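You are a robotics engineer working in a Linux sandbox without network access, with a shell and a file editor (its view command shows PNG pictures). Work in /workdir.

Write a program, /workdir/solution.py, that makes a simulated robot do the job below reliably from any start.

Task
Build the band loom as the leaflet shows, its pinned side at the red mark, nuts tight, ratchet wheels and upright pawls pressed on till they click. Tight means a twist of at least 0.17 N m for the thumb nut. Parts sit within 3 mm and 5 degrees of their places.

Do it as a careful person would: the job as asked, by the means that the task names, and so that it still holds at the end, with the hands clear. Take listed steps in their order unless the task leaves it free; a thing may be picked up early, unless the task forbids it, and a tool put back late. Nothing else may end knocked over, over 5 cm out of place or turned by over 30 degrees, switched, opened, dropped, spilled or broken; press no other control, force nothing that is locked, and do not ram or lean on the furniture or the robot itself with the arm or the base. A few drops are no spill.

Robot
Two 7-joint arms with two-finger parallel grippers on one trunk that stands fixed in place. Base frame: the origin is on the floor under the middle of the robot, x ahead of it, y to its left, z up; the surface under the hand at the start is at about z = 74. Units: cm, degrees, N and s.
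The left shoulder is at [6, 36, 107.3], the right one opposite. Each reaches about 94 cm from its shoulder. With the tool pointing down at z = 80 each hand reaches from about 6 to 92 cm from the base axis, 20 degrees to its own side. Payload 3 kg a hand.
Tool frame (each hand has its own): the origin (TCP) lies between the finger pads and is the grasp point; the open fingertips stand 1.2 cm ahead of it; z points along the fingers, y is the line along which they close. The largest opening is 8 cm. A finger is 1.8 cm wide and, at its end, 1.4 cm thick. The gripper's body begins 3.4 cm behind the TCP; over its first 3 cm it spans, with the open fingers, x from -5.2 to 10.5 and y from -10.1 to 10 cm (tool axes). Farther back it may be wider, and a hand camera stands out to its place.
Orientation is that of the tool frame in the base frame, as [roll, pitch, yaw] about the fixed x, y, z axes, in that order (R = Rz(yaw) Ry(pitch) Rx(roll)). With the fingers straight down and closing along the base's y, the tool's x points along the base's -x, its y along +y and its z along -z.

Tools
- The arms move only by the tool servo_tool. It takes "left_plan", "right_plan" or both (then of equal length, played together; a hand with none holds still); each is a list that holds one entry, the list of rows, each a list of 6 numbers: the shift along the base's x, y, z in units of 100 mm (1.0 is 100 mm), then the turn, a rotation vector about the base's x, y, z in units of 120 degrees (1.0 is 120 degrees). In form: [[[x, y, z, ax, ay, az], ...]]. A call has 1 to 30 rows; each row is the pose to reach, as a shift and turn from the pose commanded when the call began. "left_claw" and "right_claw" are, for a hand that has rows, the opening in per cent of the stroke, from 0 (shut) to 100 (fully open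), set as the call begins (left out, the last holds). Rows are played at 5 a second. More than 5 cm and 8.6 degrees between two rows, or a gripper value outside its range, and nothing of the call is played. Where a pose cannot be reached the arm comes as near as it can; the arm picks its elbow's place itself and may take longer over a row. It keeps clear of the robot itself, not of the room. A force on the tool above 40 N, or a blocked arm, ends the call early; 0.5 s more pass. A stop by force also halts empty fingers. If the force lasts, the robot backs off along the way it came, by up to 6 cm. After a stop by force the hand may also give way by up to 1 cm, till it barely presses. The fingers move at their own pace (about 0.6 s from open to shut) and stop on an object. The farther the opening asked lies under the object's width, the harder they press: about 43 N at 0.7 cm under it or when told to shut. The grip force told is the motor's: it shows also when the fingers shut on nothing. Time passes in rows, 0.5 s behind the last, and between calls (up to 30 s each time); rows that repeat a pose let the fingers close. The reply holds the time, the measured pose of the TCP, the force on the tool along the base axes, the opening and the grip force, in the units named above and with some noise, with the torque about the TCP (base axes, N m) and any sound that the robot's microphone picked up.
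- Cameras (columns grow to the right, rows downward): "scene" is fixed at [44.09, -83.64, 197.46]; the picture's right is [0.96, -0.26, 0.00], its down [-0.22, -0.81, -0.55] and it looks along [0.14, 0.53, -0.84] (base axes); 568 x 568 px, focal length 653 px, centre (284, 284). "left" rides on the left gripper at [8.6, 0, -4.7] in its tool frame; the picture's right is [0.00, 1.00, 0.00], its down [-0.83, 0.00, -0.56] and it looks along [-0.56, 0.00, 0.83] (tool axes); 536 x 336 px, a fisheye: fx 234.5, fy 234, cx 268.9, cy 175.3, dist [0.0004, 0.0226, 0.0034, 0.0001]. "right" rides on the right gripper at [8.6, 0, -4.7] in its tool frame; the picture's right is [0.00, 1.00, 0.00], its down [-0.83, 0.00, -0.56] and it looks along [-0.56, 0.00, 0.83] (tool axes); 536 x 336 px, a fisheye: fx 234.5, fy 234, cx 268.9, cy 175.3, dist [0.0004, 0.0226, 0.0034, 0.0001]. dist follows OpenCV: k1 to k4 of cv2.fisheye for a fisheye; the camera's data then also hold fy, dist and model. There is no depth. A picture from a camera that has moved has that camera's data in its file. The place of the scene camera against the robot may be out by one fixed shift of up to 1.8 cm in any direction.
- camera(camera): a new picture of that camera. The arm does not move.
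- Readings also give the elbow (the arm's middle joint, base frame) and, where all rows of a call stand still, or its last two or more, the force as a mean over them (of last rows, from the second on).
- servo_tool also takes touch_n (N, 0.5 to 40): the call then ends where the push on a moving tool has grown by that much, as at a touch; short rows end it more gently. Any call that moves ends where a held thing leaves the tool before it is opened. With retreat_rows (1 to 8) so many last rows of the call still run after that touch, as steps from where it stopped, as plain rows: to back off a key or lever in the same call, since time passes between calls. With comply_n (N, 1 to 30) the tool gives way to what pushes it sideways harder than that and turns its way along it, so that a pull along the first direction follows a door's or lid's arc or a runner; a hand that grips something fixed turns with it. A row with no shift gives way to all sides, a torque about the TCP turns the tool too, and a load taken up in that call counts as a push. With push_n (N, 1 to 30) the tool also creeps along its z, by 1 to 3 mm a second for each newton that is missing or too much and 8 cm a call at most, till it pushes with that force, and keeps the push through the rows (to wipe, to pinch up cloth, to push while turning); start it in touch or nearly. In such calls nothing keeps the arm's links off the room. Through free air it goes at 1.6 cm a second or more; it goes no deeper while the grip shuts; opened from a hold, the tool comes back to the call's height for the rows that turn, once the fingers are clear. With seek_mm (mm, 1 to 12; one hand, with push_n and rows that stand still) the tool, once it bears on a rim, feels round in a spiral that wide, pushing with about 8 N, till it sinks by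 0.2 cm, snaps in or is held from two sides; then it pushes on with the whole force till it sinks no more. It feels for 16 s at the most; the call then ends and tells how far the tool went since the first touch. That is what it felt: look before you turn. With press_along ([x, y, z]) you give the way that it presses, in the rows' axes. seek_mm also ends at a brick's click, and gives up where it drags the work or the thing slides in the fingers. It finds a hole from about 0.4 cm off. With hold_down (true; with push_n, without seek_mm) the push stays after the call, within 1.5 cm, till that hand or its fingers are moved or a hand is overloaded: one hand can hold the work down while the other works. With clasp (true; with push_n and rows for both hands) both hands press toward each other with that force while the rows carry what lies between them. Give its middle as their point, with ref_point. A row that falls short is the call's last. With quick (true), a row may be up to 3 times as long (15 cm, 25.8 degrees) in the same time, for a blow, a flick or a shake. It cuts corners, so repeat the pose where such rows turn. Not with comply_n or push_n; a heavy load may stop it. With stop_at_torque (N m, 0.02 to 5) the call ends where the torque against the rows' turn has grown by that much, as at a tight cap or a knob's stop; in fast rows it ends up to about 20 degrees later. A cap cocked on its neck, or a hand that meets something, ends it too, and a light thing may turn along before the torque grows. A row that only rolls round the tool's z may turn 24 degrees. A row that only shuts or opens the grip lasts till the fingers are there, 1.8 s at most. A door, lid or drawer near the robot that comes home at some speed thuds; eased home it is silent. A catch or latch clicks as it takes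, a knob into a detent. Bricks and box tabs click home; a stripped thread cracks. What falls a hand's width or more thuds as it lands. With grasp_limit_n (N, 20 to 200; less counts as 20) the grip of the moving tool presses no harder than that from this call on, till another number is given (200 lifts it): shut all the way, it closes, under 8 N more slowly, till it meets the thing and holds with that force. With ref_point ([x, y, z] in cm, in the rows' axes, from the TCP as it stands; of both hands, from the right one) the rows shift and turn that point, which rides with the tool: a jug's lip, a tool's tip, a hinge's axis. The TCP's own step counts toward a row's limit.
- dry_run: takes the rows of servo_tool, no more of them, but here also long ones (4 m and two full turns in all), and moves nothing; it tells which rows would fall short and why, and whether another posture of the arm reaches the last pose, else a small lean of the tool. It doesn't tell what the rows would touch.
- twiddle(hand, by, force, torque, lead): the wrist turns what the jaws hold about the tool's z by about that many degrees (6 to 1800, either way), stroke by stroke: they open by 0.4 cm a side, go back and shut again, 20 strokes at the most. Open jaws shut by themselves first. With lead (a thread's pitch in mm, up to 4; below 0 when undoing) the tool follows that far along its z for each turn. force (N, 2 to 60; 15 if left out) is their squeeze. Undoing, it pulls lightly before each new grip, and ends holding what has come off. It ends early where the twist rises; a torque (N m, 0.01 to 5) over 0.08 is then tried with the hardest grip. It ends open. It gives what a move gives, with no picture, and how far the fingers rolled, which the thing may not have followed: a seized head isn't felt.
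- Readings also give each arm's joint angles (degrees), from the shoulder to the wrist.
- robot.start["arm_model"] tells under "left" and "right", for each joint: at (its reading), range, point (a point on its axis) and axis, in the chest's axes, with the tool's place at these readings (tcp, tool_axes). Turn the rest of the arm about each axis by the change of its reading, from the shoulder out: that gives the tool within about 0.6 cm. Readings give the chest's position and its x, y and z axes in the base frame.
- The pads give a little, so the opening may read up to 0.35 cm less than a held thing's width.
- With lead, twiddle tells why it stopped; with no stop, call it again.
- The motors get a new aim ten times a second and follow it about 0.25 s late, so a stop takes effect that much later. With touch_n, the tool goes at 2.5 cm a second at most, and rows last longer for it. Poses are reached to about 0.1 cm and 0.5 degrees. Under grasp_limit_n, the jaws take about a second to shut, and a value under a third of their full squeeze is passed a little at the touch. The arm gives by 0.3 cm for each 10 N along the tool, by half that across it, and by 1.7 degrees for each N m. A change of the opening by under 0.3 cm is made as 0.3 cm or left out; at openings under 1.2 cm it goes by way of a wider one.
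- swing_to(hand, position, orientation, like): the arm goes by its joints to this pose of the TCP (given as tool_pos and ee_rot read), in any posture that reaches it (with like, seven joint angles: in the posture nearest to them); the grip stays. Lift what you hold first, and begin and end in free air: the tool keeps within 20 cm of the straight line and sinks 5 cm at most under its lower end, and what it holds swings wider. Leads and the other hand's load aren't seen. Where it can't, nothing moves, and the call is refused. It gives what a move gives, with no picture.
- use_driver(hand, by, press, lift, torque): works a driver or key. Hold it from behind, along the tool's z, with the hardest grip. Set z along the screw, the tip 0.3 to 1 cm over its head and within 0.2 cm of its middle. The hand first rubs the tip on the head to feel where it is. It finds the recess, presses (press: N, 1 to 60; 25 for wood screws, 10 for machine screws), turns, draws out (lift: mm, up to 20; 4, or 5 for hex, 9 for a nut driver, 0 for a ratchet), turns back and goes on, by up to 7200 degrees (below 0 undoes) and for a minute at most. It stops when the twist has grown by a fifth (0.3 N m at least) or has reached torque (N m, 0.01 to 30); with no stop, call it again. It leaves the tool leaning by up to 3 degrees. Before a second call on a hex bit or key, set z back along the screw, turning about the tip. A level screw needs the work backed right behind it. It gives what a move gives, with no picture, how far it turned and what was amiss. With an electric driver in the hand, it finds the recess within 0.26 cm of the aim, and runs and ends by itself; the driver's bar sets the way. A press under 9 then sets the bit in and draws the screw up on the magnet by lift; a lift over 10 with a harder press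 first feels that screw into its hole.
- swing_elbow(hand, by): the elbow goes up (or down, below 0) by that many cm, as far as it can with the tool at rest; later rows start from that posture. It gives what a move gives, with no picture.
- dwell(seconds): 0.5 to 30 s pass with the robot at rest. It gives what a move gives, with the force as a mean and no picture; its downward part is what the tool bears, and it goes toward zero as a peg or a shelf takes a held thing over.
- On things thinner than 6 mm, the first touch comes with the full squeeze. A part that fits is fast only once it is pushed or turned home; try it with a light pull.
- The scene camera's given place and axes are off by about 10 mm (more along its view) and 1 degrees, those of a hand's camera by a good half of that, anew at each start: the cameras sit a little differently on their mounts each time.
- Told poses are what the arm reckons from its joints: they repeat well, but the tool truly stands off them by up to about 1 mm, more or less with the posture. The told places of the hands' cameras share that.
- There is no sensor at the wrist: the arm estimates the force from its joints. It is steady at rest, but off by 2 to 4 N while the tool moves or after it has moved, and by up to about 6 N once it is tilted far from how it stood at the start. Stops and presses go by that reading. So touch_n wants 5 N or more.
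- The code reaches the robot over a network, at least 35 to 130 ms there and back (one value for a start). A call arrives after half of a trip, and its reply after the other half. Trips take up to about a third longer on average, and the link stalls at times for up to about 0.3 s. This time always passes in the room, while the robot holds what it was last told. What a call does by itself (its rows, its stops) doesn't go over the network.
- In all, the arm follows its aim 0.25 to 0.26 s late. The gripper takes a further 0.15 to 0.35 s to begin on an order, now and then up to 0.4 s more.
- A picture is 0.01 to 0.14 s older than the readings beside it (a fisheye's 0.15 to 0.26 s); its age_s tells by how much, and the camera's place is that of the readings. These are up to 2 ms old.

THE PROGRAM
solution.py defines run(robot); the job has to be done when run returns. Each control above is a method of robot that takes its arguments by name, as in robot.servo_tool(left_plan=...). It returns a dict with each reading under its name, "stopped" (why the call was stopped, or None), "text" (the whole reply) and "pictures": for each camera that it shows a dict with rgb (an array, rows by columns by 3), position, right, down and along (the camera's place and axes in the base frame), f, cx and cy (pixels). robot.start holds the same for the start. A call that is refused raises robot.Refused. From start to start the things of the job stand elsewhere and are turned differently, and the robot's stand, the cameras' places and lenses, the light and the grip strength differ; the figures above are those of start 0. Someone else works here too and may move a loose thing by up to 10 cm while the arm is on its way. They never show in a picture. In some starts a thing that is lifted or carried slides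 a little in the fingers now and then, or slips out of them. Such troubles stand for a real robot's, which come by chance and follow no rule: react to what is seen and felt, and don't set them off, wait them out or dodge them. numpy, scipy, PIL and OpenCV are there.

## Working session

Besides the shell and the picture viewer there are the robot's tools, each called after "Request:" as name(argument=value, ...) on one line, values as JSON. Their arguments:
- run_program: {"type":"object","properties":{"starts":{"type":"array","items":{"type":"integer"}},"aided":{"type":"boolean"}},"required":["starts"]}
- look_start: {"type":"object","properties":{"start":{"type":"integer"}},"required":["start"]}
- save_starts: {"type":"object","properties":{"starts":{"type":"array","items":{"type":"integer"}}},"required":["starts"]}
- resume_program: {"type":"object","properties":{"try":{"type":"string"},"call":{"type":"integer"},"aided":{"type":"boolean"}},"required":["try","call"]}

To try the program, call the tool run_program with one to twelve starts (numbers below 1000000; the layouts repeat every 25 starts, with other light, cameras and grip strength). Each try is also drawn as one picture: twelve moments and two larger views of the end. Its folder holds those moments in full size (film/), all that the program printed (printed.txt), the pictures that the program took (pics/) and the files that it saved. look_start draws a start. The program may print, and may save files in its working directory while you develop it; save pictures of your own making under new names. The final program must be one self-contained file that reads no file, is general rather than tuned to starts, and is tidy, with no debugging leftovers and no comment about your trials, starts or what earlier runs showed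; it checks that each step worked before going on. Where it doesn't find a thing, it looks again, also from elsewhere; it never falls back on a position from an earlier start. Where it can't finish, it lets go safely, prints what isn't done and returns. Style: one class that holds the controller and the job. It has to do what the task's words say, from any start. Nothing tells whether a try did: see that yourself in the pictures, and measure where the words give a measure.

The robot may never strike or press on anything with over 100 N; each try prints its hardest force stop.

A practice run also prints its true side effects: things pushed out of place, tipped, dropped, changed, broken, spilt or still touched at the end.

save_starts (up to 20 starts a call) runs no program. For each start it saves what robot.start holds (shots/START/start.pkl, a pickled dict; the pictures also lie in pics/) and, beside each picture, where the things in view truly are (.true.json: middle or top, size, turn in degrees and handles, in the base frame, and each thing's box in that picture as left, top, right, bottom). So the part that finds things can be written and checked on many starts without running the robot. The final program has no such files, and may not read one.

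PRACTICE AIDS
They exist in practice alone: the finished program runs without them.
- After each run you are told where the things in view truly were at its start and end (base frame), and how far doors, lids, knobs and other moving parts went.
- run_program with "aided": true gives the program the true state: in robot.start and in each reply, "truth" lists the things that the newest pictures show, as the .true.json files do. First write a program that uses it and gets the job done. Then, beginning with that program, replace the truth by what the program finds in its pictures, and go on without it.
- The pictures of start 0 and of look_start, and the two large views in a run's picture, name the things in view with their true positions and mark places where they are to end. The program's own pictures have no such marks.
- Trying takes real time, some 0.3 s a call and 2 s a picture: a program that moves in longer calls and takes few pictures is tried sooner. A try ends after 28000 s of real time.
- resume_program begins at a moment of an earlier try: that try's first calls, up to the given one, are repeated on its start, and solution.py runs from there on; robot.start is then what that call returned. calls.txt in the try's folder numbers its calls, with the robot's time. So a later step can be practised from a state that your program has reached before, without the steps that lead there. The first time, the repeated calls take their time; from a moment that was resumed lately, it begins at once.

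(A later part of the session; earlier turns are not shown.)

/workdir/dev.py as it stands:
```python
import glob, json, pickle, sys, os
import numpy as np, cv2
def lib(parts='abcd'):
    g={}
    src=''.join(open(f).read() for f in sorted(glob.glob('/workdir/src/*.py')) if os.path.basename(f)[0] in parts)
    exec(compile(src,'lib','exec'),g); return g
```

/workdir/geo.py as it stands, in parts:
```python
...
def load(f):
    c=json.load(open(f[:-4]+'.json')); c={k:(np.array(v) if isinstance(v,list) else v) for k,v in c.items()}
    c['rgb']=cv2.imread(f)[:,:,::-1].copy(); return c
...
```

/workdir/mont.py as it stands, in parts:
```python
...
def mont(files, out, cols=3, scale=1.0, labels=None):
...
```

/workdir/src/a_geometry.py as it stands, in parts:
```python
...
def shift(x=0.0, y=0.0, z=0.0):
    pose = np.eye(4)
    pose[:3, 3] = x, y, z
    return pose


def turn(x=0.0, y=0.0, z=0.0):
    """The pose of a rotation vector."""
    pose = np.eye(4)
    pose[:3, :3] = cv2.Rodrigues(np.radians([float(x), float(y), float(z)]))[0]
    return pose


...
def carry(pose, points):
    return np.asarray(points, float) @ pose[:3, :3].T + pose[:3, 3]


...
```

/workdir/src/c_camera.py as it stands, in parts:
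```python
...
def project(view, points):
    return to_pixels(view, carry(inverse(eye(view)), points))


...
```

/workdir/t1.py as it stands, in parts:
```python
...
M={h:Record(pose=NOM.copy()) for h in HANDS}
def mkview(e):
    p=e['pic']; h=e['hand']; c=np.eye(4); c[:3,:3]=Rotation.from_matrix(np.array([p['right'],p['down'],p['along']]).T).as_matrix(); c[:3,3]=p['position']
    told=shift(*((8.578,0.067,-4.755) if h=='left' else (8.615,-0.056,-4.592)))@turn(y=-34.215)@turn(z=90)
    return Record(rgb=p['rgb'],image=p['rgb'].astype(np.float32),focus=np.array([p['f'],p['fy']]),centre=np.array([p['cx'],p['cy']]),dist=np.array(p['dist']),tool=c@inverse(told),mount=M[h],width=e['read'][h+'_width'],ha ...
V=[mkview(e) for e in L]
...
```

```bash
cd /workdir; cat t1.py t2.py xlib.py tab.py mont.py; cat shots/0/pics/*scene.true.json | head -c 5000; ls shots/0 shots/0/pics
```

```text
import dev,pickle,time,sys
globals().update(dev.lib('abcd'))
S=make_shapes()
L=pickle.load(open('runs/006_start0/log.pkl','rb'))
NOM=shift(8.6,0,-4.7)@turn(y=-34.2)@turn(z=90)
M={h:Record(pose=NOM.copy()) for h in HANDS}
def mkview(e):
    p=e['pic']; h=e['hand']; c=np.eye(4); c[:3,:3]=Rotation.from_matrix(np.array([p['right'],p['down'],p['along']]).T).as_matrix(); c[:3,3]=p['position']
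    told=shift(*((8.578,0.067,-4.755) if h=='left' else (8.615,-0.056,-4.592)))@turn(y=-34.215)@turn(z=90)
    return Record(rgb=p['rgb'],image=p['rgb'].astype(np.float32),focus=np.array([p['f'],p['fy']]),centre=np.array([p['cx'],p['cy']]),dist=np.array(p['dist']),tool=c@inverse(told),mount=M[h],width=e['read'][h+'_width'],hand=h)
V=[mkview(e) for e in L]
def overlay(view,things,which,scale=3,fit=None,crop=True):
    im=cv2.resize(np.ascontiguousarray(view.rgb[:,:,::-1]),None,fx=scale,fy=scale,interpolation=cv2.INTER_CUBIC); P=[]
    for w in which:
        t=trace(view,things,w)
        if t is None: continue
        f,c=nearest_edge(t.change,np.zeros(len(t.weight)),2.0)
        for p,ff,cc in zip(t.pixels,f,c):
            q=(p+.5)*scale-.5; P.append(q)
            cv2.circle(im,tuple(np.rint(q*16).astype(int)),12,(0,255,0) if abs(ff)<0.6 and cc>0.3 else (255,0,255),-1,cv2.LINE_AA,4)
    if crop and P:
        P=np.array(P); a=np.maximum(P.min(0)-15,0).astype(int); b=(P.max(0)+15).astype(int); im=im[a[1]:b[1],a[0]:b[0]]
    return im
def calib(views,pose,mount,shape,others=()):
    spread=np.array([1,1,.1,.1,.1,2]+[.4]*3+[.5]*3); total=np.zeros(12)
    for it,win in enumerate([(8,5,3),(4,2.5),(2.5,1.5),(1.5,1.2)]):
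        T=[trace(v,[(shape,pose),(finger_shade(v.width),v.tool)]+list(others),0) for v in views]
        ch=np.vstack([t.change for t in T]); w=np.concatenate([t.weight for t in T]); J=np.vstack([np.hstack([t.by_thing,t.by_camera]) for t in T])
        s0=np.zeros(12)
        if it==0: s0=search(ch,w,J,np.array([.1,.1,.01,.01,.01,.3,.4,.4,.4,.3,.3,.3]))
        r=settle(ch,w,J,spread,total,s0,win); total+=r.step
        pose=pose@nudge(r.step[:6]); mount.pose=mount.pose@nudge(r.step[6:])
    print('share %.2f'%r.share,'total',total.round(3),'doubt',r.doubt.round(3))
    k=0
    for t in T:
        n=len(t.weight); rr=settle(t.change,t.weight,t.by_thing,np.array([1,1,.1,.1,.1,2]),np.zeros(6),np.zeros(6),(2,1.5)); print('   ',n,rr.step.round(3),'%.2f'%rr.share,np.median(abs(rr.miss)).round(2))
    return pose
if __name__=='__main__':
    t=time.time()
    p=calib(V[:12],lying(72.5,-10,-90),M['right'],S['base']); print(time.time()-t)
    p2=calib(V[28:36],lying(72.5,-10,-90),M['left'],S['base'],[(S['pinned'],lying(72.3,11.75,-1,75.8))])
    pickle.dump({h:M[h].pose for h in HANDS},open('mount0.pkl','wb'))
    cv2.imwrite('v/a.png',overlay(V[1],[(S['base'],p),(finger_shade(8),V[1].tool)],[0],4))
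from t1 import *
import t1
G=make_shape.__globals__
def solids_of(s): return [(m-h,m+h,a,st) for m,h,a,st in zip(s.middle,s.half,s.axis,s.stuff)]
def dimcols(shape,t):
    """columns: derivative of each sample's image offset by each face coordinate / radius"""
    P=t.edges[:,0]; g=t.by_thing[:,:3]; cols={}
    d=np.abs(depth_in(shape,P)); 
    for i in range(len(P)):
        k=d[i].argmin()
        if d[i,k]>0.02: continue
        ax=shape.axis[k]; n=t.edges[i,2:]
        if ax<0:
            for nn in n:
                a=abs(nn).argmax()
                if abs(nn[a])<0.99: continue
                val=P[i,a]; sym=(a==0) or (a==1 and abs(shape.low[1]+shape.high[1])<0.1)
                key=('uvw'[a],round(abs(val) if sym else val,2)); cols.setdefault(key,np.zeros(len(P)))[i]+=g[i,a]*(np.sign(val) if sym else 1)
        else:
            o=(P[i]-shape.middle[k]); o[ax]=0; r=np.linalg.norm(o)
            cols.setdefault(('r',round(r,2)),np.zeros(len(P)))[i]+=g[i]@o/max(r,1e-6)
            if abs(n[1,ax])>.9:
                cols.setdefault(('end'+'uvw'[ax],round(P[i,ax],2)),np.zeros(len(P)))[i]+=g[i,ax]
            for a in range(3):
                if a!=ax and abs(shape.middle[k,a])>0.5: cols.setdefault(('c'+'uvw'[a],round(abs(shape.middle[k,a]),2)),np.zeros(len(P)))[i]+=g[i,a]*np.sign(shape.middle[k,a])
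    return cols
def dims(views,things,which,cam=False,sp=(1,1,.03,.05,.05,2),coarse=.3):
    things=list(things); total=np.zeros(6)
    for it,win in enumerate([(8,5,3),(4,2.5),(2.5,2)]):
        T=[trace(v,things+[(finger_shade(v.width),v.tool)],which) for v in views]; T=[t for t in T if t is not None]
        ch=np.vstack([t.change for t in T]); w=np.concatenate([t.weight for t in T]); J=np.vstack([t.by_thing for t in T])
        s0=search(ch,w,J,np.minimum(sp,[coarse]*3+[2]*3)) if it==0 else np.zeros(6)
        r=settle(ch,w,J,np.array(sp,float),total,s0,win); total+=r.step
        things[which]=(things[which][0],things[which][1]@nudge(r.step))
    T=[trace(v,things+[(finger_shade(v.width),v.tool)],which) for v in views]; T=[t for t in T if t is not None]
    C=[dimcols(things[which][0],t) for t in T]; keys=sorted(set(k for c in C for k in c))
    D=np.vstack([np.stack([c.get(k,np.zeros(len(t.weight))) for k in keys],1) for c,t in zip(C,T)])
    ch=np.vstack([t.change for t in T]); w=np.concatenate([t.weight for t in T]); J=np.vstack([t.by_thing for t in T])
    col=np.vstack([t.colour for t in T]); c0=len(OFFSETS)//2
    pol=np.sign(col[:,c0+3].sum(1)-col[:,c0-3].sum(1))[:,None]
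    spread=np.r_[sp,[.1]*len(keys),.3]; J=np.hstack([J,D,pol]); off=np.r_[total,np.zeros(len(keys)+1)]
    if cam:
        J=np.hstack([J,np.vstack([t.by_camera for t in T])]); spread=np.r_[spread,[.3]*6]; off=np.r_[off,np.zeros(6)]
    r=settle(ch,w,J,spread,off,np.zeros(len(spread)),(4,3,2,1.5))
    p=things[which][1]@nudge(r.step[:6])
    print('pose',p[:3,3].round(3),round(heading(p),2),'share %.2f'%r.share,'rms',np.median(abs(r.miss)).round(2),'polarity',r.step[6+len(keys)].round(3),r.step[7+len(keys):].round(3))
    print('   '+' | '.join('%s%g>%.3f(%.0f)'%(k[0],k[1],k[1]+r.step[6+i],1000*r.doubt[6+i]) for i,k in enumerate(keys) if r.doubt[6+i]<0.06))
    return p
if __name__=='__main__':
    for h,p in pickle.load(open('mount0.pkl','rb')).items(): M[h].pose=p
    dims(V[:12],[(S['base'],lying(72.5,-10,-90))],0,True,(1,1,.1,.1,.1,2))
    dims(V[28:36],[(S['base'],lying(72.5,-10,-90)),(S['pinned'],lying(72.3,11.75,-1,75.8))],0,True,(1,1,.1,.1,.1,2))
import numpy as np, cv2, json, pickle, os
from scipy.spatial.transform import Rotation as Rot
CAMP=np.array([8.6,0,-4.7]); _a=np.radians(34.2)
CAMR=np.array([[0,1,0],[-np.cos(_a),0,-np.sin(_a)],[-np.sin(_a),0,np.cos(_a)]]).T   # cols: right, down, along in tool
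def down(yaw=0,lean=0):
    return Rot.from_euler('z',yaw,degrees=True).as_matrix()@Rot.from_euler('y',-lean,degrees=True).as_matrix()@np.diag([-1.,1,-1])
def campose(pos,at,yaw=None):
    pos=np.array(pos,float); al=np.array(at,float)-pos; al/=np.linalg.norm(al)
    r=np.cross([0,0,1.],al) if yaw is None else np.array([-np.sin(np.radians(yaw)),np.cos(np.radians(yaw)),0])
    r-=al*(r@al); r/=np.linalg.norm(r); d=np.cross(al,r)
    R=np.array([r,d,al]).T@CAMR.T
    return pos-R@CAMP,R
class X:
    def __init__(s,robot):
        s.r=robot; s.last=robot.start; s.cmd={}
        for h in('left','right'): s.cmd[h]=s.pose(h)
    def pose(s,h):
        return np.array(s.last[h+'_tool_pos'],float),Rot.from_euler('xyz',s.last[h+'_ee_rot'],degrees=True).as_matrix()
    def go(s,h,p,R=None,step=4.0,astep=7.0,claw=None,hold=0,**kw):
        p0,R0=s.pose(h); p=np.array(p,float); R=R0 if R is None else R
        rv=Rot.from_matrix(R@R0.T).as_rotvec(degrees=True)
        n=int(max(1,np.ceil(np.linalg.norm(p-p0)/step),np.ceil(np.linalg.norm(rv)/astep)))
        n=min(n,30-hold)
        rows=[list(np.r_[(p-p0)/10,rv/120]*min(1,(i+1)/n)) for i in range(n+hold)]
        a={h+'_plan':[rows]}; a.update(kw)
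        if claw is not None: a[h+'_claw']=claw
        s.last=s.r.servo_tool(**a)
        q,Q=s.pose(h)
        print('go',h,p.round(2),'err',(q-p).round(2),Rot.from_matrix(Q@R.T).as_rotvec(degrees=True).round(1),'F',s.last[h+'_force'],'w',s.last[h+'_width'],s.last['stopped'],list(s.last.get('pictures',{})))
        return s.last
    def pic(s,c):
        r=s.r.camera(camera=c); return r
import json,pickle,numpy as np
for s in range(25):
    T={}
    for c in ('scene','left','right'):
        for t in json.load(open(f'shots/{s}/pics/000_{c}.true.json'))['things']:
            T[(t['name'],tuple(t['centre']))]=t
    st=pickle.load(open(f'shots/{s}/start.pkl','rb'))
    print('---',s,st['left_tool_pos'],st['right_tool_pos'],st['pictures']['scene']['position'], st['chest position'], st['pictures']['left']['f'], st['pictures']['right']['f'])
    print('  '+' | '.join(f"{k[0][:7]} {t['centre'][0]:.0f},{t['centre'][1]:.0f},{t['centre'][2]:.1f} y{t['yaw']:.0f}" for k,t in sorted(T.items())))
import sys, cv2, numpy as np
def mont(files, out, cols=3, scale=1.0, labels=None):
    ims=[cv2.imread(f) if isinstance(f,str) else f for f in files]
    ims=[cv2.resize(i,None,fx=scale,fy=scale,interpolation=cv2.INTER_CUBIC if scale>1 else cv2.INTER_AREA) for i in ims]
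    h=max(i.shape[0] for i in ims); w=max(i.shape[1] for i in ims)
    rows=(len(ims)+cols-1)//cols
    M=np.zeros((rows*h,cols*w,3),np.uint8)
    for k,i in enumerate(ims):
        r,c=divmod(k,cols); M[r*h:r*h+i.shape[0],c*w:c*w+i.shape[1]]=i
        lab=labels[k] if labels else (files[k][-28:] if isinstance(files[k],str) else str(k))
        cv2.putText(M,lab,(c*w+3,r*h+12),0,0.4,(0,255,255),1)
    cv2.imwrite(out,M)
if __name__=='__main__':
    mont(sys.argv[4:],sys.argv[1],int(sys.argv[2]),float(sys.argv[3]))
{"time_s": 0.0, "things": [{"name": "loom base", "centre": [72.5, -10.0, 80.5], "size": [33.0, 14.0, 13.0], "yaw": -90.0, "tilt": 0, "foot_top_z": [74.0, 87.0], "box": [306, 183, 379, 346]}, {"name": "pinned side panel", "centre": [72.3, 11.2, 79.3], "size": [27.0, 9.9, 2.6], "yaw": -1.0, "tilt": 90, "foot_top_z": [74.4, 84.3], "box": [302, 161, 359, 198]}, {"name": "plain side panel", "centre": [72.4, 17.8, 79.3], "size": [27.0, 1.5, 9.9], "yaw": 179.0, "tilt": 0, "foot_top_z": [74.4, 84.3], "box": [237, 143, 352, 177]}, {"name": "end board", "centre": [77.9, 38.6, 76.9], "size": [0.8, 8.9, 5.0], "yaw": -91.0, "tilt": 0, "foot_top_z": [74.4, 79.4], "box": [278, 105, 307, 119]}, {"name": "end board", "centre": [77.8, 33.9, 76.9], "size": [0.8, 8.9, 5.0], "yaw": -91.0, "tilt": 0, "foot_top_z": [74.4, 79.4], "box": [281, 118, 306, 131]}, {"name": "rigid heddle", "centre": [77.7, 28.9, 82.2], "size": [0.6, 8.9, 15.6], "yaw": -91.0, "tilt": 2, "foot_top_z": [74.4, 90.0], "box": [286, 99, 322, 144]}, {"name": "warp beam", "centre": [70.6, -32.0, 76.9], "size": [3.8, 3.8, 12.5], "yaw": -98.0, "tilt": 90, "foot_top_z": [74.7, 79.1], "box": [316, 348, 378, 369]}, {"name": "guide roller", "centre": [69.6, -44.0, 76.9], "size": [1.4, 1.4, 11.0], "yaw": -98.0, "tilt": 90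, "foot_top_z": [76.1, 77.7], "box": [331, 409, 388, 420]}, {"name": "top rail", "centre": [54.9, -3.0, 74.6], "size": [32.4, 1.5, 1.2], "yaw": -89.0, "tilt": 0, "foot_top_z": [74.0, 75.2], "box": [241, 274, 263, 327]}, {"name": "cloth beam", "centre": [69.8, -38.0, 76.9], "size": [3.0, 3.0, 12.5], "yaw": -98.0, "tilt": 90, "foot_top_z": [75.1, 78.7], "box": [320, 377, 383, 395]}, {"name": "guide roller", "centre": [68.9, -49.0, 76.9], "size": [1.4, 1.4, 11.0], "yaw": -98.0, "tilt": 90, "foot_top_z": [76.1, 77.7], "box": [335, 434, 393, 445]}, {"name": "top rail", "centre": [61.4, -9.1, 74.6], "size": [32.4, 1.5, 1.2], "yaw": -86.0, "tilt": 0, "foot_top_z": [74.0, 75.2], "box": [292, 336, 302, 345]}, {"name": "ratchet wheel", "centre": [86.9, -21.6, 75.1], "size": [4.8, 4.8, 2.3], "yaw": -8.0, "tilt": 0, "foot_top_z": [74.0, 76.3], "box": [392, 295, 415, 315]}, {"name": "pawl", "centre": [56.0, 25.8, 74.6], "size": [1.8, 4.5, 1.2], "yaw": 6.0, "tilt": 0, "foot_top_z": [74.0, 75.2]}, {"name": "ratchet wheel", "centre": [88.0, -45.1, 75.1], "size": [4.8, 4.8, 2.3], "yaw": -48.0, "tilt": 0, "foot_top_z": [74.0, 76.3], "box": [436, 391, 462, 415]}, {"name": "pawl", "centre": [67.1, 33.0, 74.6], "size": [1.8, 4.5, 1.2], "yaw": -54.0, "tilt": 0, "foot_top_z": [74.0, 75.2], "box": [252, 134, 265, 149]}]}shots/0:
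pics
start.pkl

shots/0/pics:
000_left.json
000_left.png
000_left.true.json
000_right.json
000_right.png
000_right.true.json
000_scene.json
000_scene.png
000_scene.true.json
```

View /workdir/start0/pics/000_scene.png

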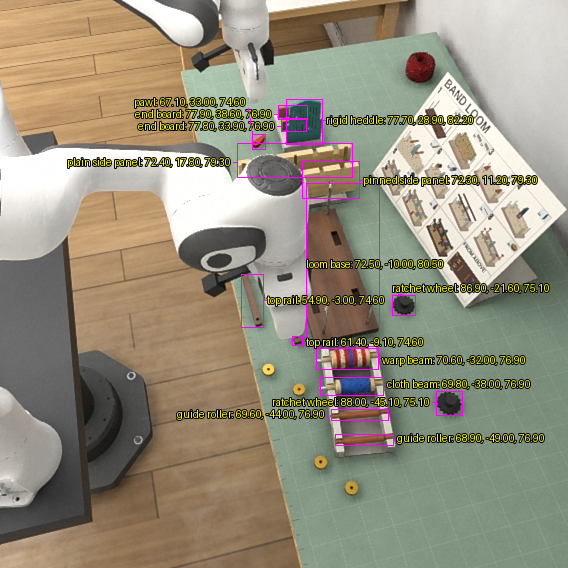

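```bash
cd /workdir; python3 tab.py; ls pics start0 start0/pics v | head -120
```

```text
--- 0 [62.7, 20.84, 104.73] [55.61, -32.71, 108.12] [ 44.09 -83.64 197.46] [0.01, -0.01, 107.32] 234.5 234.5
  cloth b 70,-38,76.9 y-98 | end boa 78,34,76.9 y-91 | end boa 78,39,76.9 y-91 | guide r 69,-49,76.9 y-98 | guide r 70,-44,76.9 y-98 | loom ba 72,-10,80.5 y-90 | pawl 56,26,74.6 y6 | pawl 67,33,74.6 y-54 | pinned  72,11,79.3 y-1 | plain s 72,18,79.3 y179 | ratchet 87,-22,75.1 y-8 | ratchet 88,-45,75.1 y-48 | rigid h 78,29,82.2 y-91 | top rai 55,-3,74.6 y-89 | top rai 61,-9,74.6 y-86 | warp be 71,-32,76.9 y-98
--- 1 [63.06, 26.32, 108.78] [49.15, -16.85, 106.04] [ 17.77 -66.44 147.59] [0.0, -0.0, 107.31] 234.5 234.5
  cloth b 67,-30,76.9 y-90 | end boa 73,42,76.9 y-106 | end boa 74,47,76.9 y-106 | guide r 67,-41,76.9 y-90 | guide r 67,-36,76.9 y-90 | loom ba 76,-0,80.5 y-88 | pawl 57,50,74.6 y-157 | pawl 60,40,74.6 y-131 | pinned  73,20,79.3 y0 | plain s 73,27,79.3 y180 | ratchet 92,-15,75.1 y-157 | ratchet 93,-36,75.1 y39 | rigid h 72,38,82.2 y-106 | top rai 58,-2,74.6 y87 | top rai 65,-3,74.6 y89 | warp be 67,-24,76.9 y-90
--- 2 [57.06, 13.98, 99.29] [49.45, -36.34, 101.3] [ 26.49  68.13 142.97] [-0.01, 0.02, 107.3] 234.5 234.5
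  cloth b 72,-41,76.9 y-97 | end boa 74,34,76.9 y-107 | end boa 76,38,76.9 y-107 | guide r 72,-52,76.9 y-97 | guide r 72,-47,76.9 y-97 | loom ba 73,-9,80.5 y-84 | pawl 58,26,74.6 y-98 | pawl 63,32,74.6 y61 | pinned  68,13,79.3 y-4 | plain s 68,19,79.3 y176 | ratchet 88,-35,75.1 y158 | ratchet 89,-50,75.1 y-13 | rigid h 73,29,82.2 y-107 | top rai 55,-8,74.6 y-88 | top rai 60,-10,74.6 y-87 | warp be 73,-35,76.9 y-97
--- 3 [56.21, 13.04, 105.78] [48.34, -29.31, 99.46] [ 50.68 -15.4  189.06] [0.01, -0.0, 107.29] 234.5 234.5
  cloth b 76,-47,76.9 y-85 | end boa 82,29,76.9 y-107 | end boa 84,34,76.9 y-107 | guide r 77,-53,76.9 y-85 | guide r 78,-58,76.9 y-85 | loom ba 76,-16,80.5 y-90 | pawl 61,38,74.6 y92 | pawl 63,16,74.6 y-119 | pinned  82,7,79.3 y5 | plain s 81,13,79.3 y-175 | ratchet 90,-53,75.1 y105 | ratchet 92,-34,75.1 y65 | rigid h 81,24,82.2 y-107 | top rai 60,-17,74.6 y-93 | top rai 66,-15,74.6 y-90 | warp be 76,-41,76.9 y-85
--- 4 [40.5, 6.81, 108.47] [56.36, -27.94, 108.18] [ 46.73  70.61 142.59] [0.01, 0.03, 107.3] 234.5 234.5
  cloth b 68,-38,76.9 y-90 | end boa 67,39,76.9 y-84 | end boa 68,34,76.9 y-84 | guide r 69,-50,76.9 y-90 | guide r 69,-44,76.9 y-90 | loom ba 72,-10,80.5 y-90 | pawl 57,25,74.6 y-88 | pawl 59,36,74.6 y178 | pinned  69,11,79.3 y-5 | plain s 70,18,79.3 y175 | ratchet 84,-37,75.1 y101 | ratchet 87,-24,75.1 y-65 | rigid h 68,29,82.2 y-84 | top rai 56,-10,74.6 y-88 | top rai 62,-10,74.6 y-90 | warp be 68,-32,76.9 y-90
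--- 5 [62.6, 16.59, 101.77] [58.65, -31.18, 103.7] [ -7.17  70.11 227.55] [-0.0, 0.03, 107.31] 234.5 234.5
  cloth b 69,-35,76.9 y-88 | end boa 82,38,76.9 y-76 | end boa 83,34,76.9 y-76 | guide r 70,-41,76.9 y-88 | guide r 70,-46,76.9 y-88 | loom ba 75,-5,80.5 y-89 | pawl 66,33,74.6 y111 | pawl 72,36,74.6 y174 | pinned  72,15,79.3 y1 | plain s 72,22,79.3 y-179 | ratchet 80,-31,75.1 y15 | ratchet 87,-32,75.1 y-90 | rigid h 84,29,82.2 y-76 | top rai 56,-5,74.6 y-92 | top rai 62,-5,74.6 y-83 | warp be 69,-29,76.9 y-88
--- 6 [53.08, 13.82, 108.77] [49.35, -39.39, 102.78] [ 23.52 -83.02 139.41] [-0.01, -0.01, 107.33] 234.5 234.5
  cloth b 69,-46,76.9 y-97 | end boa 76,30,76.9 y-118 | end boa 79,34,76.9 y-118 | guide r 68,-57,76.9 y-97 | guide r 69,-52,76.9 y-97 | loom ba 76,-15,80.5 y-91 | pawl 56,22,74.6 y-154 | pawl 57,28,74.6 y67 | pinned  71,6,79.3 y-1 | plain s 71,13,79.3 y179 | ratchet 81,-48,75.1 y24 | ratchet 84,-38,75.1 y-174 | rigid h 74,25,82.2 y-118 | top rai 57,-15,74.6 y-90 | top rai 63,-18,74.6 y-91 | warp be 70,-40,76.9 y-97
--- 7 [56.94, 20.53, 101.18] [61.03, -27.58, 102.4] [ 38.21 -78.34 149.19] [-0.01, 0.0, 107.29] 234.5 234.5
  cloth b 67,-39,76.9 y-89 | end boa 73,33,76.9 y-92 | end boa 73,38,76.9 y-92 | guide r 68,-45,76.9 y-89 | guide r 68,-50,76.9 y-89 | loom ba 78,-11,80.5 y-86 | pawl 60,33,74.6 y14 | pawl 61,44,74.6 y132 | pinned  78,12,79.3 y7 | plain s 77,19,79.3 y-173 | ratchet 80,-36,75.1 y47 | ratchet 91,-47,75.1 y139 | rigid h 73,28,82.2 y-92 | top rai 58,1,74.6 y90 | top rai 64,-11,74.6 y-96 | warp be 67,-33,76.9 y-89
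--- 8 [60.92, 19.7, 102.64] [60.26, -25.87, 103.58] [ 51.71 -67.97 168.25] [-0.0, 0.0, 107.3] 234.5 234.5
  cloth b 70,-35,76.9 y-84 | end boa 76,38,76.9 y-113 | end boa 78,43,76.9 y-113 | guide r 72,-41,76.9 y-84 | guide r 72,-46,76.9 y-84 | loom ba 76,-6,80.5 y-86 | pawl 61,31,74.6 y145 | pawl 62,40,74.6 y-92 | pinned  71,17,79.3 y2 | plain s 71,23,79.3 y-178 | ratchet 92,-36,75.1 y-24 | ratchet 92,-28,75.1 y146 | rigid h 74,34,82.2 y-113 | top rai 55,-1,74.6 y-90 | top rai 65,-8,74.6 y-89 | warp be 70,-29,76.9 y-84
--- 9 [51.31, 27.32, 107.87] [65.52, -20.63, 99.04] [ 45.56  22.88 185.07] [0.01, 0.0, 107.31] 234.5 234.5
  cloth b 73,-24,76.9 y-90 | end boa 80,50,76.9 y-102 | end boa 80,55,76.9 y-102 | guide r 74,-34,76.9 y-90 | guide r 74,-30,76.9 y-90 | loom ba 77,3,80.5 y-91 | pawl 64,43,74.6 y73 | pawl 65,50,74.6 y-171 | pinned  78,25,79.3 y-2 | plain s 79,32,79.3 y178 | ratchet 88,-37,75.1 y18 | ratchet 89,-20,75.1 y-149 | rigid h 78,45,82.2 y-102 | top rai 61,9,74.6 y-85 | top rai 66,5,74.6 y-89 | warp be 73,-18,76.9 y-90
--- 10 [62.58, 18.01, 99.72] [47.05, -26.28, 103.39] [ 10.01  52.8  190.39] [-0.0, -0.0, 107.28] 234.5 234.5
  cloth b 73,-41,76.9 y-98 | end boa 75,39,76.9 y-88 | end boa 75,34,76.9 y-88 | guide r 72,-52,76.9 y-98 | guide r 73,-47,76.9 y-98 | loom ba 80,-10,80.5 y-83 | pawl 63,27,74.6 y56 | pawl 64,37,74.6 y-15 | pinned  78,12,79.3 y-1 | plain s 78,19,79.3 y179 | ratchet 87,-35,75.1 y124 | ratchet 90,-51,75.1 y-28 | rigid h 75,29,82.2 y-88 | top rai 62,-5,74.6 y-87 | top rai 68,-11,74.6 y-88 | warp be 74,-35,76.9 y-98
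--- 11 [62.81, 16.3, 108.93] [48.38, -21.79, 103.78] [ 15.    96.28 165.67] [0.0, -0.01, 107.29] 234.5 234.5
  cloth b 69,-33,76.9 y-89 | end boa 79,37,76.9 y-114 | end boa 81,41,76.9 y-114 | guide r 70,-44,76.9 y-89 | guide r 70,-39,76.9 y-89 | loom ba 73,-6,80.5 y93 | pawl 63,36,74.6 y-54 | pawl 63,48,74.6 y10 | pinned  73,18,79.3 y1 | plain s 73,24,79.3 y-179 | ratchet 90,-20,75.1 y-73 | ratchet 92,-38,75.1 y-48 | rigid h 77,32,82.2 y-114 | top rai 56,-8,74.6 y-88 | top rai 60,-3,74.6 y-87 | warp be 69,-27,76.9 y-89
--- 12 [65.54, 10.66, 106.64] [47.01, -39.48, 102.8] [ 33.27   7.9  214.56] [0.0, 0.01, 107.32] 234.5 234.5
  cloth b 68,-44,76.9 y-90 | end boa 73,31,76.9 y-76 | end boa 74,26,76.9 y-76 | guide r 69,-54,76.9 y-90 | guide r 69,-50,76.9 y-90 | loom ba 72,-16,80.5 y-87 | pawl 62,23,74.6 y72 | pawl 63,32,74.6 y-90 | pinned  70,7,79.3 y6 | plain s 69,13,79.3 y-174 | ratchet 81,-40,75.1 y111 | ratchet 91,-50,75.1 y-121 | rigid h 75,21,82.2 y-76 | top rai 56,-15,74.6 y-93 | top rai 61,-17,74.6 y-91 | warp be 68,-38,76.9 y-90
--- 13 [48.86, 16.68, 101.84] [54.93, -39.01, 109.12] [ 24.63  55.73 196.14] [-0.01, -0.01, 107.32] 234.5 234.5
  cloth b 69,-38,76.9 y-105 | end boa 79,34,76.9 y-88 | end boa 79,30,76.9 y-88 | guide r 66,-49,76.9 y-105 | guide r 68,-44,76.9 y-105 | loom ba 80,-9,80.5 y-95 | pawl 61,26,74.6 y-152 | pawl 69,38,74.6 y-179 | pinned  70,12,79.3 y0 | plain s 70,18,79.3 y180 | ratchet 87,-34,75.1 y146 | ratchet 89,-45,75.1 y77 | rigid h 80,24,82.2 y-88 | top rai 57,-12,74.6 y-91 | top rai 67,-8,74.6 y94 | warp be 70,-32,76.9 y-105
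--- 14 [59.07, 23.35, 99.03] [49.98, -23.4, 104.73] [  7.55  96.2  153.75] [0.01, -0.0, 107.31] 234.5 234.5
  cloth b 70,-36,76.9 y-83 | end boa 84,36,76.9 y-91 | end boa 84,40,76.9 y-91 | guide r 71,-42,76.9 y-83 | guide r 72,-47,76.9 y-83 | loom ba 73,-6,80.5 y-94 | pawl 58,28,74.6 y-60 | pawl 58,34,74.6 y46 | pinned  78,17,79.3 y-5 | plain s 78,23,79.3 y175 | ratchet 88,-36,75.1 y-173 | ratchet 89,-26,75.1 y-164 | rigid h 84,31,82.2 y-91 | top rai 55,-4,74.6 y-88 | top rai 61,-5,74.6 y-91 | warp be 69,-30,76.9 y-83
--- 15 [63.54, 21.31, 104.94] [56.98, -40.16, 106.56] [ 43.76 102.1  222.98] [-0.01, -0.0, 107.31] 234.5 234.5
  cloth b 69,-43,76.9 y-94 | end boa 66,39,76.9 y-74 | end boa 67,34,76.9 y-74 | guide r 69,-54,76.9 y-94 | guide r 69,-49,76.9 y-94 | loom ba 74,-10,80.5 y-82 | pawl 56,39,74.6 y-154 | pawl 57,27,74.6 y151 | pinned  72,13,79.3 y5 | plain s 71,19,79.3 y-175 | ratchet 82,-37,75.1 y-85 | ratchet 95,-41,75.1 y-76 | rigid h 68,29,82.2 y-74 | top rai 55,-9,74.6 y-90 | top rai 61,-9,74.6 y-87 | warp be 69,-37,76.9 y-94
--- 16 [56.11, 16.97, 100.81] [46.56, -31.51, 106.22] [  5.87  92.49 155.09] [0.01, -0.0, 107.29] 234.5 234.5
  cloth b 72,-32,76.9 y-88 | end boa 75,42,76.9 y-79 | end boa 76,37,76.9 y-79 | guide r 72,-38,76.9 y-88 | guide r 72,-43,76.9 y-88 | loom ba 83,-5,80.5 y-91 | pawl 59,32,74.6 y14 | pawl 65,37,74.6 y110 | pinned  68,15,79.3 y0 | plain s 68,22,79.3 y-180 | ratchet 78,-52,75.1 y-150 | ratchet 86,-36,75.1 y-13 | rigid h 77,32,82.2 y-79 | top rai 56,-7,74.6 y-94 | top rai 62,-5,74.6 y-85 | warp be 71,-26,76.9 y-88
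--- 17 [50.78, 11.54, 109.01] [49.28, -27.78, 104.12] [ 56.29  70.91 142.69] [0.0, 0.0, 107.28] 234.5 234.5
  cloth b 72,-39,76.9 y-67 | end boa 69,38,76.9 y-60 | end boa 71,34,76.9 y-60 | guide r 74,-44,76.9 y-67 | guide r 76,-49,76.9 y-67 | loom ba 78,-10,80.5 y-93 | pawl 57,33,74.6 y13 | pawl 59,26,74.6 y-99 | pinned  74,12,79.3 y7 | plain s 73,19,79.3 y-173 | ratchet 87,-48,75.1 y62 | ratchet 88,-38,75.1 y-27 | rigid h 74,30,82.2 y-60 | top rai 55,-5,74.6 y-91 | top rai 65,-9,74.6 y-99 | warp be 69,-33,76.9 y-67
--- 18 [57.99, 33.34, 106.84] [63.58, -24.55, 108.51] [ 30.47  23.74 216.55] [0.0, 0.0, 107.29] 234.5 234.5
  cloth b 69,-24,76.9 y-93 | end boa 83,50,76.9 y-77 | end boa 84,45,76.9 y-77 | guide r 69,-35,76.9 y-93 | guide r 69,-30,76.9 y-93 | loom ba 82,6,80.5 y-86 | pawl 57,48,74.6 y-26 | pawl 74,44,74.6 y172 | pinned  70,27,79.3 y0 | plain s 70,34,79.3 y180 | ratchet 80,-16,75.1 y80 | ratchet 87,-21,75.1 y-92 | rigid h 86,41,82.2 y-77 | top rai 57,6,74.6 y-99 | top rai 68,3,74.6 y-82 | warp be 69,-18,76.9 y-93
--- 19 [67.55, 13.08, 98.74] [42.93, -28.28, 108.57] [ 29.06 -73.38 192.57] [-0.0, 0.0, 107.31] 234.5 234.5
  cloth b 68,-38,76.9 y-90 | end boa 77,38,76.9 y-78 | end boa 78,34,76.9 y-78 | guide r 69,-50,76.9 y-90 | guide r 69,-44,76.9 y-90 | loom ba 79,-10,80.5 y-61 | pawl 57,42,74.6 y37 | pawl 63,32,74.6 y-76 | pinned  70,12,79.3 y0 | plain s 70,18,79.3 y180 | ratchet 82,-47,75.1 y-55 | ratchet 92,-32,75.1 y-101 | rigid h 79,29,82.2 y-78 | top rai 54,-11,74.6 y93 | top rai 58,-10,74.6 y-92 | warp be 68,-32,76.9 y-90
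--- 20 [55.07, 25.09, 100.09] [65.97, -16.36, 102.62] [ 38.62  79.61 199.  ] [-0.02, -0.0, 107.29] 234.5 234.5
  cloth b 68,-24,76.9 y-94 | end boa 74,46,76.9 y-95 | end boa 74,51,76.9 y-95 | guide r 68,-35,76.9 y-94 | guide r 68,-30,76.9 y-94 | loom ba 72,4,80.5 y-87 | pawl 60,42,74.6 y-29 | pawl 61,56,74.6 y-106 | pinned  70,27,79.3 y0 | plain s 70,34,79.3 y180 | ratchet 86,-9,75.1 y179 | ratchet 93,-31,75.1 y-175 | rigid h 73,41,82.2 y-95 | top rai 55,5,74.6 y-93 | top rai 62,5,74.6 y-90 | warp be 68,-18,76.9 y-94
--- 21 [51.4, 14.56, 100.2] [58.65, -26.46, 102.13] [ -4.47  68.16 227.34] [-0.0, -0.0, 107.3] 234.5 234.5
  cloth b 71,-33,76.9 y-100 | end boa 76,42,76.9 y-65 | end boa 78,38,76.9 y-65 | guide r 69,-44,76.9 y-100 | guide r 70,-39,76.9 y-100 | loom ba 75,-4,80.5 y-89 | pawl 58,32,74.6 y-20 | pawl 64,33,74.6 y-93 | pinned  68,16,79.3 y1 | plain s 68,23,79.3 y-179 | ratchet 87,-24,75.1 y-106 | ratchet 87,-31,75.1 y180 | rigid h 80,34,82.2 y-65 | top rai 56,-6,74.6 y-87 | top rai 64,-4,74.6 y-91 | warp be 72,-27,76.9 y-100
--- 22 [48.26, 5.06, 101.0] [47.92, -40.32, 108.38] [ 53.85  64.08 152.  ] [0.01, 0.01, 107.3] 234.5 234.5
  cloth b 69,-43,76.9 y-92 | end boa 84,27,76.9 y-128 | end boa 87,31,76.9 y-128 | guide r 69,-54,76.9 y-92 | guide r 69,-49,76.9 y-92 | loom ba 79,-15,80.5 y-117 | pawl 68,32,74.6 y-82 | pawl 68,21,74.6 y-93 | pinned  72,7,79.3 y0 | plain s 72,13,79.3 y180 | ratchet 84,-51,75.1 y179 | ratchet 84,-43,75.1 y111 | rigid h 81,23,82.2 y-128 | top rai 57,-15,74.6 y-91 | top rai 62,-15,74.6 y-90 | warp be 69,-37,76.9 y-92
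--- 23 [51.07, 19.34, 99.83] [52.41, -20.86, 101.26] [ 49.17 -63.4  158.55] [0.01, -0.01, 107.31] 234.5 234.5
  cloth b 72,-23,76.9 y-86 | end boa 82,52,76.9 y-79 | end boa 83,47,76.9 y-79 | guide r 73,-29,76.9 y-86 | guide r 74,-34,76.9 y-86 | loom ba 80,6,80.5 y-89 | pawl 66,43,74.6 y-122 | pawl 68,52,74.6 y144 | pinned  71,28,79.3 y-3 | plain s 72,34,79.3 y177 | ratchet 85,-20,75.1 y-153 | ratchet 88,-33,75.1 y16 | rigid h 84,42,82.2 y-79 | top rai 60,2,74.6 y-91 | top rai 67,6,74.6 y-85 | warp be 72,-17,76.9 y-86
--- 24 [56.61, 10.41, 101.77] [45.32, -30.09, 104.97] [ 20.37 -79.58 195.97] [0.01, -0.01, 107.31] 234.5 234.5
  cloth b 71,-47,76.9 y-111 | end boa 78,27,76.9 y-95 | end boa 78,32,76.9 y-95 | guide r 68,-57,76.9 y-111 | guide r 70,-52,76.9 y-111 | loom ba 81,-16,80.5 y-100 | pawl 57,22,74.6 y-141 | pawl 69,39,74.6 y-93 | pinned  74,7,79.3 y3 | plain s 74,14,79.3 y-177 | ratchet 86,-42,75.1 y109 | ratchet 89,-54,75.1 y-107 | rigid h 78,22,82.2 y-95 | top rai 55,-20,74.6 y91 | top rai 61,-16,74.6 y-91 | warp be 74,-41,76.9 y-111
pics:

start0:
pics

start0/pics:
000_left.json
000_left.png
000_right.json
000_right.png
000_scene.json
000_scene.png

v:
a.png
b.png
m.png
m2.png
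m3.png
```

```bash
cd /workdir; python3 -c "
import pickle
s=pickle.load(open('shots/0/start.pkl','rb'))
print(s.keys()); 
import pprint; pprint.pprint(s['arm_model'],width=200)
print(s['text'][:1500])
print({k:v for k,v in s['pictures']['scene'].items() if k!='rgb'})
print({k:v for k,v in s['pictures']['left'].items() if k!='rgb'})
"; cat ortho.py t3.py
```

```text
dict_keys(['stopped', 'text', 't', 'left_tool_pos', 'left_ee_rot', 'left_force', 'left_wrist_torque', 'left_width', 'left_grasp_force', 'left_joint angles', 'left_elbow', 'right_tool_pos', 'right_ee_rot', 'right_force', 'right_wrist_torque', 'right_width', 'right_grasp_force', 'right_joint angles', 'right_elbow', 'chest position', 'chest axes', 'pictures', 'arm_model'])
{'left': {'at': [10.22, 7.92, 4.92, 112.09, -0.75, 60.03, 15.49],
          'axis': [[0.0, 0.0, -1.0], [0.1775, 0.9841, 0.0], [-0.1356, 0.0245, -0.9905], [0.2605, 0.9654, -0.0118], [-0.8347, 0.2313, 0.4997], [0.2668, 0.9637, -0.0004], [0.0002, 0.0004, 1.0]],
          'point': [[6.0, 36.0, 0.0], [6.0, 36.0, 0.0], [10.29, 35.23, 31.3], [18.17, 33.09, 30.17], [54.23, 23.21, 18.12], [54.23, 23.21, 18.12], [62.71, 20.86, 7.42]],
          'range': [[-164.0, 164.0], [-99.0, 99.0], [-164.0, 164.0], [6.0, 174.0], [-164.0, 164.0], [-33.0, 179.0], [-209.0, 119.0]],
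          'slides': [False, False, False, False, False, False, False],
          'tcp': [62.7, 20.85, -2.58],
          'tool_axes': [[-1.0, -0.0003, 0.0002], [-0.0003, 1.0, -0.0004], [-0.0002, -0.0004, -1.0]]},
 'right': {'at': [-0.01, -9.05, 3.65, 127.42, 0.62, 61.5, 3.26],
           'axis': [[0.0, 0.0, 1.0], [0.0002, 1.0, 0.0], [-0.1573, 0.0, 0.9876], [-0.0627, 0.998, -0.01], [0.8783, 0.0504, -0.4754], [-0.0575, 0.9983, -0.0004], [0.0019, -0.0003, -1.0]],
           'point': [[6.0, -36.0, 0.0], [6.0, -36.0, 0.0], [1.03, -36.0, 31.21], [9.16, -35.48, 32.5], [46.8, -33.22, 21.5], [46.8, -33.22, 21.5], [55.6, -32.72, 10.82]],
           'range': [[-164.0, 164.0], [-99.0, 99.0], [-164.0, 164.0], [6.0, 174.0], [-164.0, 164.0], [-33.0, 179.0], [-209.0, 119.0]],
           'slides': [False, False, False, False, False, False, False],
           'tcp': [55.62, -32.72, 0.82],
           'tool_axes': [[-1.0, -0.0006, -0.0019], [-0.0006, 1.0, -0.0003], [0.0019, -0.0003, -1.0]]}}
t: 0.0
left_tool_pos: [62.7, 20.84, 104.73]
left_ee_rot: [180.0, 0.0, -180.0]
left_force: [0.0, 0.0, 0.0]
left_wrist_torque: [0.0, 0.0, 0.0]
left_width: 8.01
left_grasp_force: 0.1
left_joint angles: [10.2, 7.9, 4.9, 112.1, -0.8, 60.0, 15.5]
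left_elbow: [18.21, 33.1, 137.5]
right_tool_pos: [55.61, -32.71, 108.12]
right_ee_rot: [180.0, 0.1, 180.0]
right_force: [0.0, 0.0, 0.0]
right_wrist_torque: [0.0, 0.0, 0.0]
right_width: 8.01
right_grasp_force: 0.1
right_joint angles: [0.0, -9.0, 3.7, 127.4, 0.6, 61.5, 3.3]
right_elbow: [9.19, -35.5, 139.81]
chest position: [0.01, -0.01, 107.32]
chest axes: [[1.0, 0.0, 0.0], [0.0, 1.0, 0.0], [0.0, 0.0, 1.0]]
{'position': array([ 44.09, -83.64, 197.46]), 'right': array([ 0.9646, -0.2638,  0.    ]), 'down': array([-0.2205, -0.8064, -0.5487]), 'along': array([ 0.1447,  0.5293, -0.836 ]), 'f': 653.1, 'cx': 284.0, 'cy': 284.0, 'age_s': 0.072}
{'position': array([ 54.13,  20.91, 109.47]), 'right': array([-1.e-03,  1.e+00, -4.e-04]), 'down': array([0.8271, 0.001 , 0.5622]), 'along': array([ 5.622e-01,  2.000e-04, -8.271e-01]), 'f': 234.5, 'cx': 268.9, 'cy': 175.3, 'fy': 234.0, 'dist': array([0.0004, 0.0226, 0.0034, 0.0001]), 'model': 'fisheye', 'age_s': 0.218}
from ba import *
HE=pickle.load(open('he0.pkl','rb'))
def cam(f):
    return corr(load(f),HE['left' if 'left' in f else 'right'])
def ortho(c,O,U,V,ur,vr,S=40,grid=1,gain=1.0):
    O,U,V=map(lambda a:np.array(a,float),(O,U,V))
    X,Y=np.meshgrid(np.arange(ur[0],ur[1],1/S),np.arange(vr[1],vr[0],-1/S))
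    m=proj(c,O+X[...,None]*U+Y[...,None]*V).astype(np.float32)
    im=cv2.remap(np.ascontiguousarray(c['rgb'][:,:,::-1]),m[...,0],m[...,1],cv2.INTER_CUBIC)
    im=np.clip(im*gain,0,255).astype(np.uint8)
    for u in np.arange(np.ceil(ur[0]),ur[1],grid):
        for v in np.arange(np.ceil(vr[0]),vr[1],grid):
            p=(int(round((u-ur[0])*S)),int(round((vr[1]-v)*S))); cv2.circle(im,p,1,(255,255,0),-1)
        cv2.putText(im,'%g'%u,(int((u-ur[0])*S)-6,im.shape[0]-3),0,0.35,(0,255,255),1)
    for v in np.arange(np.ceil(vr[0]),vr[1],grid): cv2.putText(im,'%g'%v,(1,int((vr[1]-v)*S)+4),0,0.35,(0,255,255),1)
    return im
def ax(yaw):
    y=np.radians(yaw); return np.array([np.cos(y),np.sin(y),0]),np.array([-np.sin(y),np.cos(y),0])
P='runs/004_start0/pics/'
from t2 import *
from mont import mont
for h,p in pickle.load(open('mount0.pkl','rb')).items(): M[h].pose=p
def show(views,things,which,scale=3): return [overlay(v,things+[(finger_shade(8),v.tool)],which,scale) for v in views]
if __name__=='__main__':
    pan=[(S['pinned'],lying(72.3,11.75,-1,75.8)),(S['plain'],lying(72.4,17.8,179,75.8)),(S['panel rack'],lying(72.35,14.8,-1))]
    vs=V[36:43]+V[28:36]
    for k in range(3): pan[k]=(pan[k][0],dims(vs,pan,k,sp=(1,1,.1,.3,.1,2) if k<2 else (1,1,.01,.01,.01,2)))
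    U=np.array([np.cos(np.radians(-98)),np.sin(np.radians(-98))]); Vv=np.array([-U[1],U[0]])
    c0=np.array([70.6,-32])+Vv*.75
    cr=[(S[n],lying(*(c0+U*u),-98,z)) for n,u,z in (('warp',0,76.9),('cloth',6,76.9),('roller',12,76.9),('roller',17,76.9),('cradle',8.3,74))]
    for k in range(5): cr[k]=(cr[k][0],dims(V[12:18],cr,k,sp=(1,1,.1,.05,.01,2) if k<4 else (1,1,.01,.01,.01,2)))
    bo=[(S['heddle'],lying(77.7,28.9,-91,74.4)),(S['board'],lying(77.8,33.9,-91,74.4)),(S['board'],lying(77.9,38.6,-91,74.4)),(S['board rack'],lying(77.8,33.8,-91))]
    for k in range(4): bo[k]=(bo[k][0],dims(V[43:47]+V[36:40],bo+pan,k,sp=(1,1,.03,.3,2,2) if k<3 else (1,1,.01,.01,.01,2)))
    dims(V[18:22],[(S['wheel'],lying(88,-45.1,0))],0,sp=(1,1,.01,.01,.01,.01))
    c=on_level(V[23],np.array([268.,150.]),75); 
    ims=show([V[38],V[41]],pan,[0,1,2])+show([V[13],V[14]],cr,range(5))+show([V[44],V[46]],bo,range(4))
    mont(ims,'v/a.png',2,0.8)
```

```bash
cd /workdir; cat runs/004_start0/pics/102_left.json; cat > t4.py <<'E'
from t2 import *
from mont import mont
import json
for h,p in pickle.load(open('mount0.pkl','rb')).items(): M[h].pose=p
def fromfile(f):
    j=json.load(open(f+'.json')); h='left' if 'left' in f else 'right'
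    j['rgb']=cv2.imread(f+'.png')[:,:,::-1]
    return mkview(dict(pic=j,hand=h,read={h+'_width':8}))
def ortho(v,O,half=3,S=50,yaw=0):
    X,Y=np.meshgrid(np.arange(-half,half,1/S),np.arange(half,-half,-1/S))
    P=carry(shift(*O)@turn(z=yaw),np.stack([X,Y,0*X],-1))
    im=cv2.remap(np.ascontiguousarray(v.rgb[:,:,::-1]),project(v,P).astype(np.float32),None,cv2.INTER_CUBIC)
    for a in np.arange(-int(half),half):
        for b in np.arange(-int(half),half): cv2.circle(im,(int((a+half)*S),int((half-b)*S)),1,(255,255,0),-1)
    return im
if __name__=='__main__':
    P='runs/004_start0/pics/'
    ims=[]
    for n in (102,105,107,110,93):
        v=fromfile(P+'%03d_left'%n); print(n,eye(v)[:3,3].round(1))
        ims+=[ortho(v,(56,25.8,75.2),yaw=6),ortho(v,(67.1,33,75.2),yaw=-54)]
    mont(ims,'v/a.png',5)
    mont([v.rgb[:,:,::-1].copy() for v in V[22:28]],'v/b.png',3)
E
python3 t4.py
```

```text
{"position": [53.88, 26.3, 89.24], "right": [0.0007, 0.9994, -0.0341], "down": [0.9806, 0.006, 0.1962], "along": [0.1962, -0.0336, -0.98], "f": 234.5, "cx": 268.9, "cy": 175.3, "fy": 234.0, "dist": [0.0004, 0.0226, 0.0034, 0.0001], "model": "fisheye", "age_s": 0.205}102 [54.4 26.2 89.8]
105 [51.  19.7 86.5]
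107 [51.2 33.4 85.6]
110 [62.8 33.  88.3]
93 [ 68.3  34.  100.4]
```

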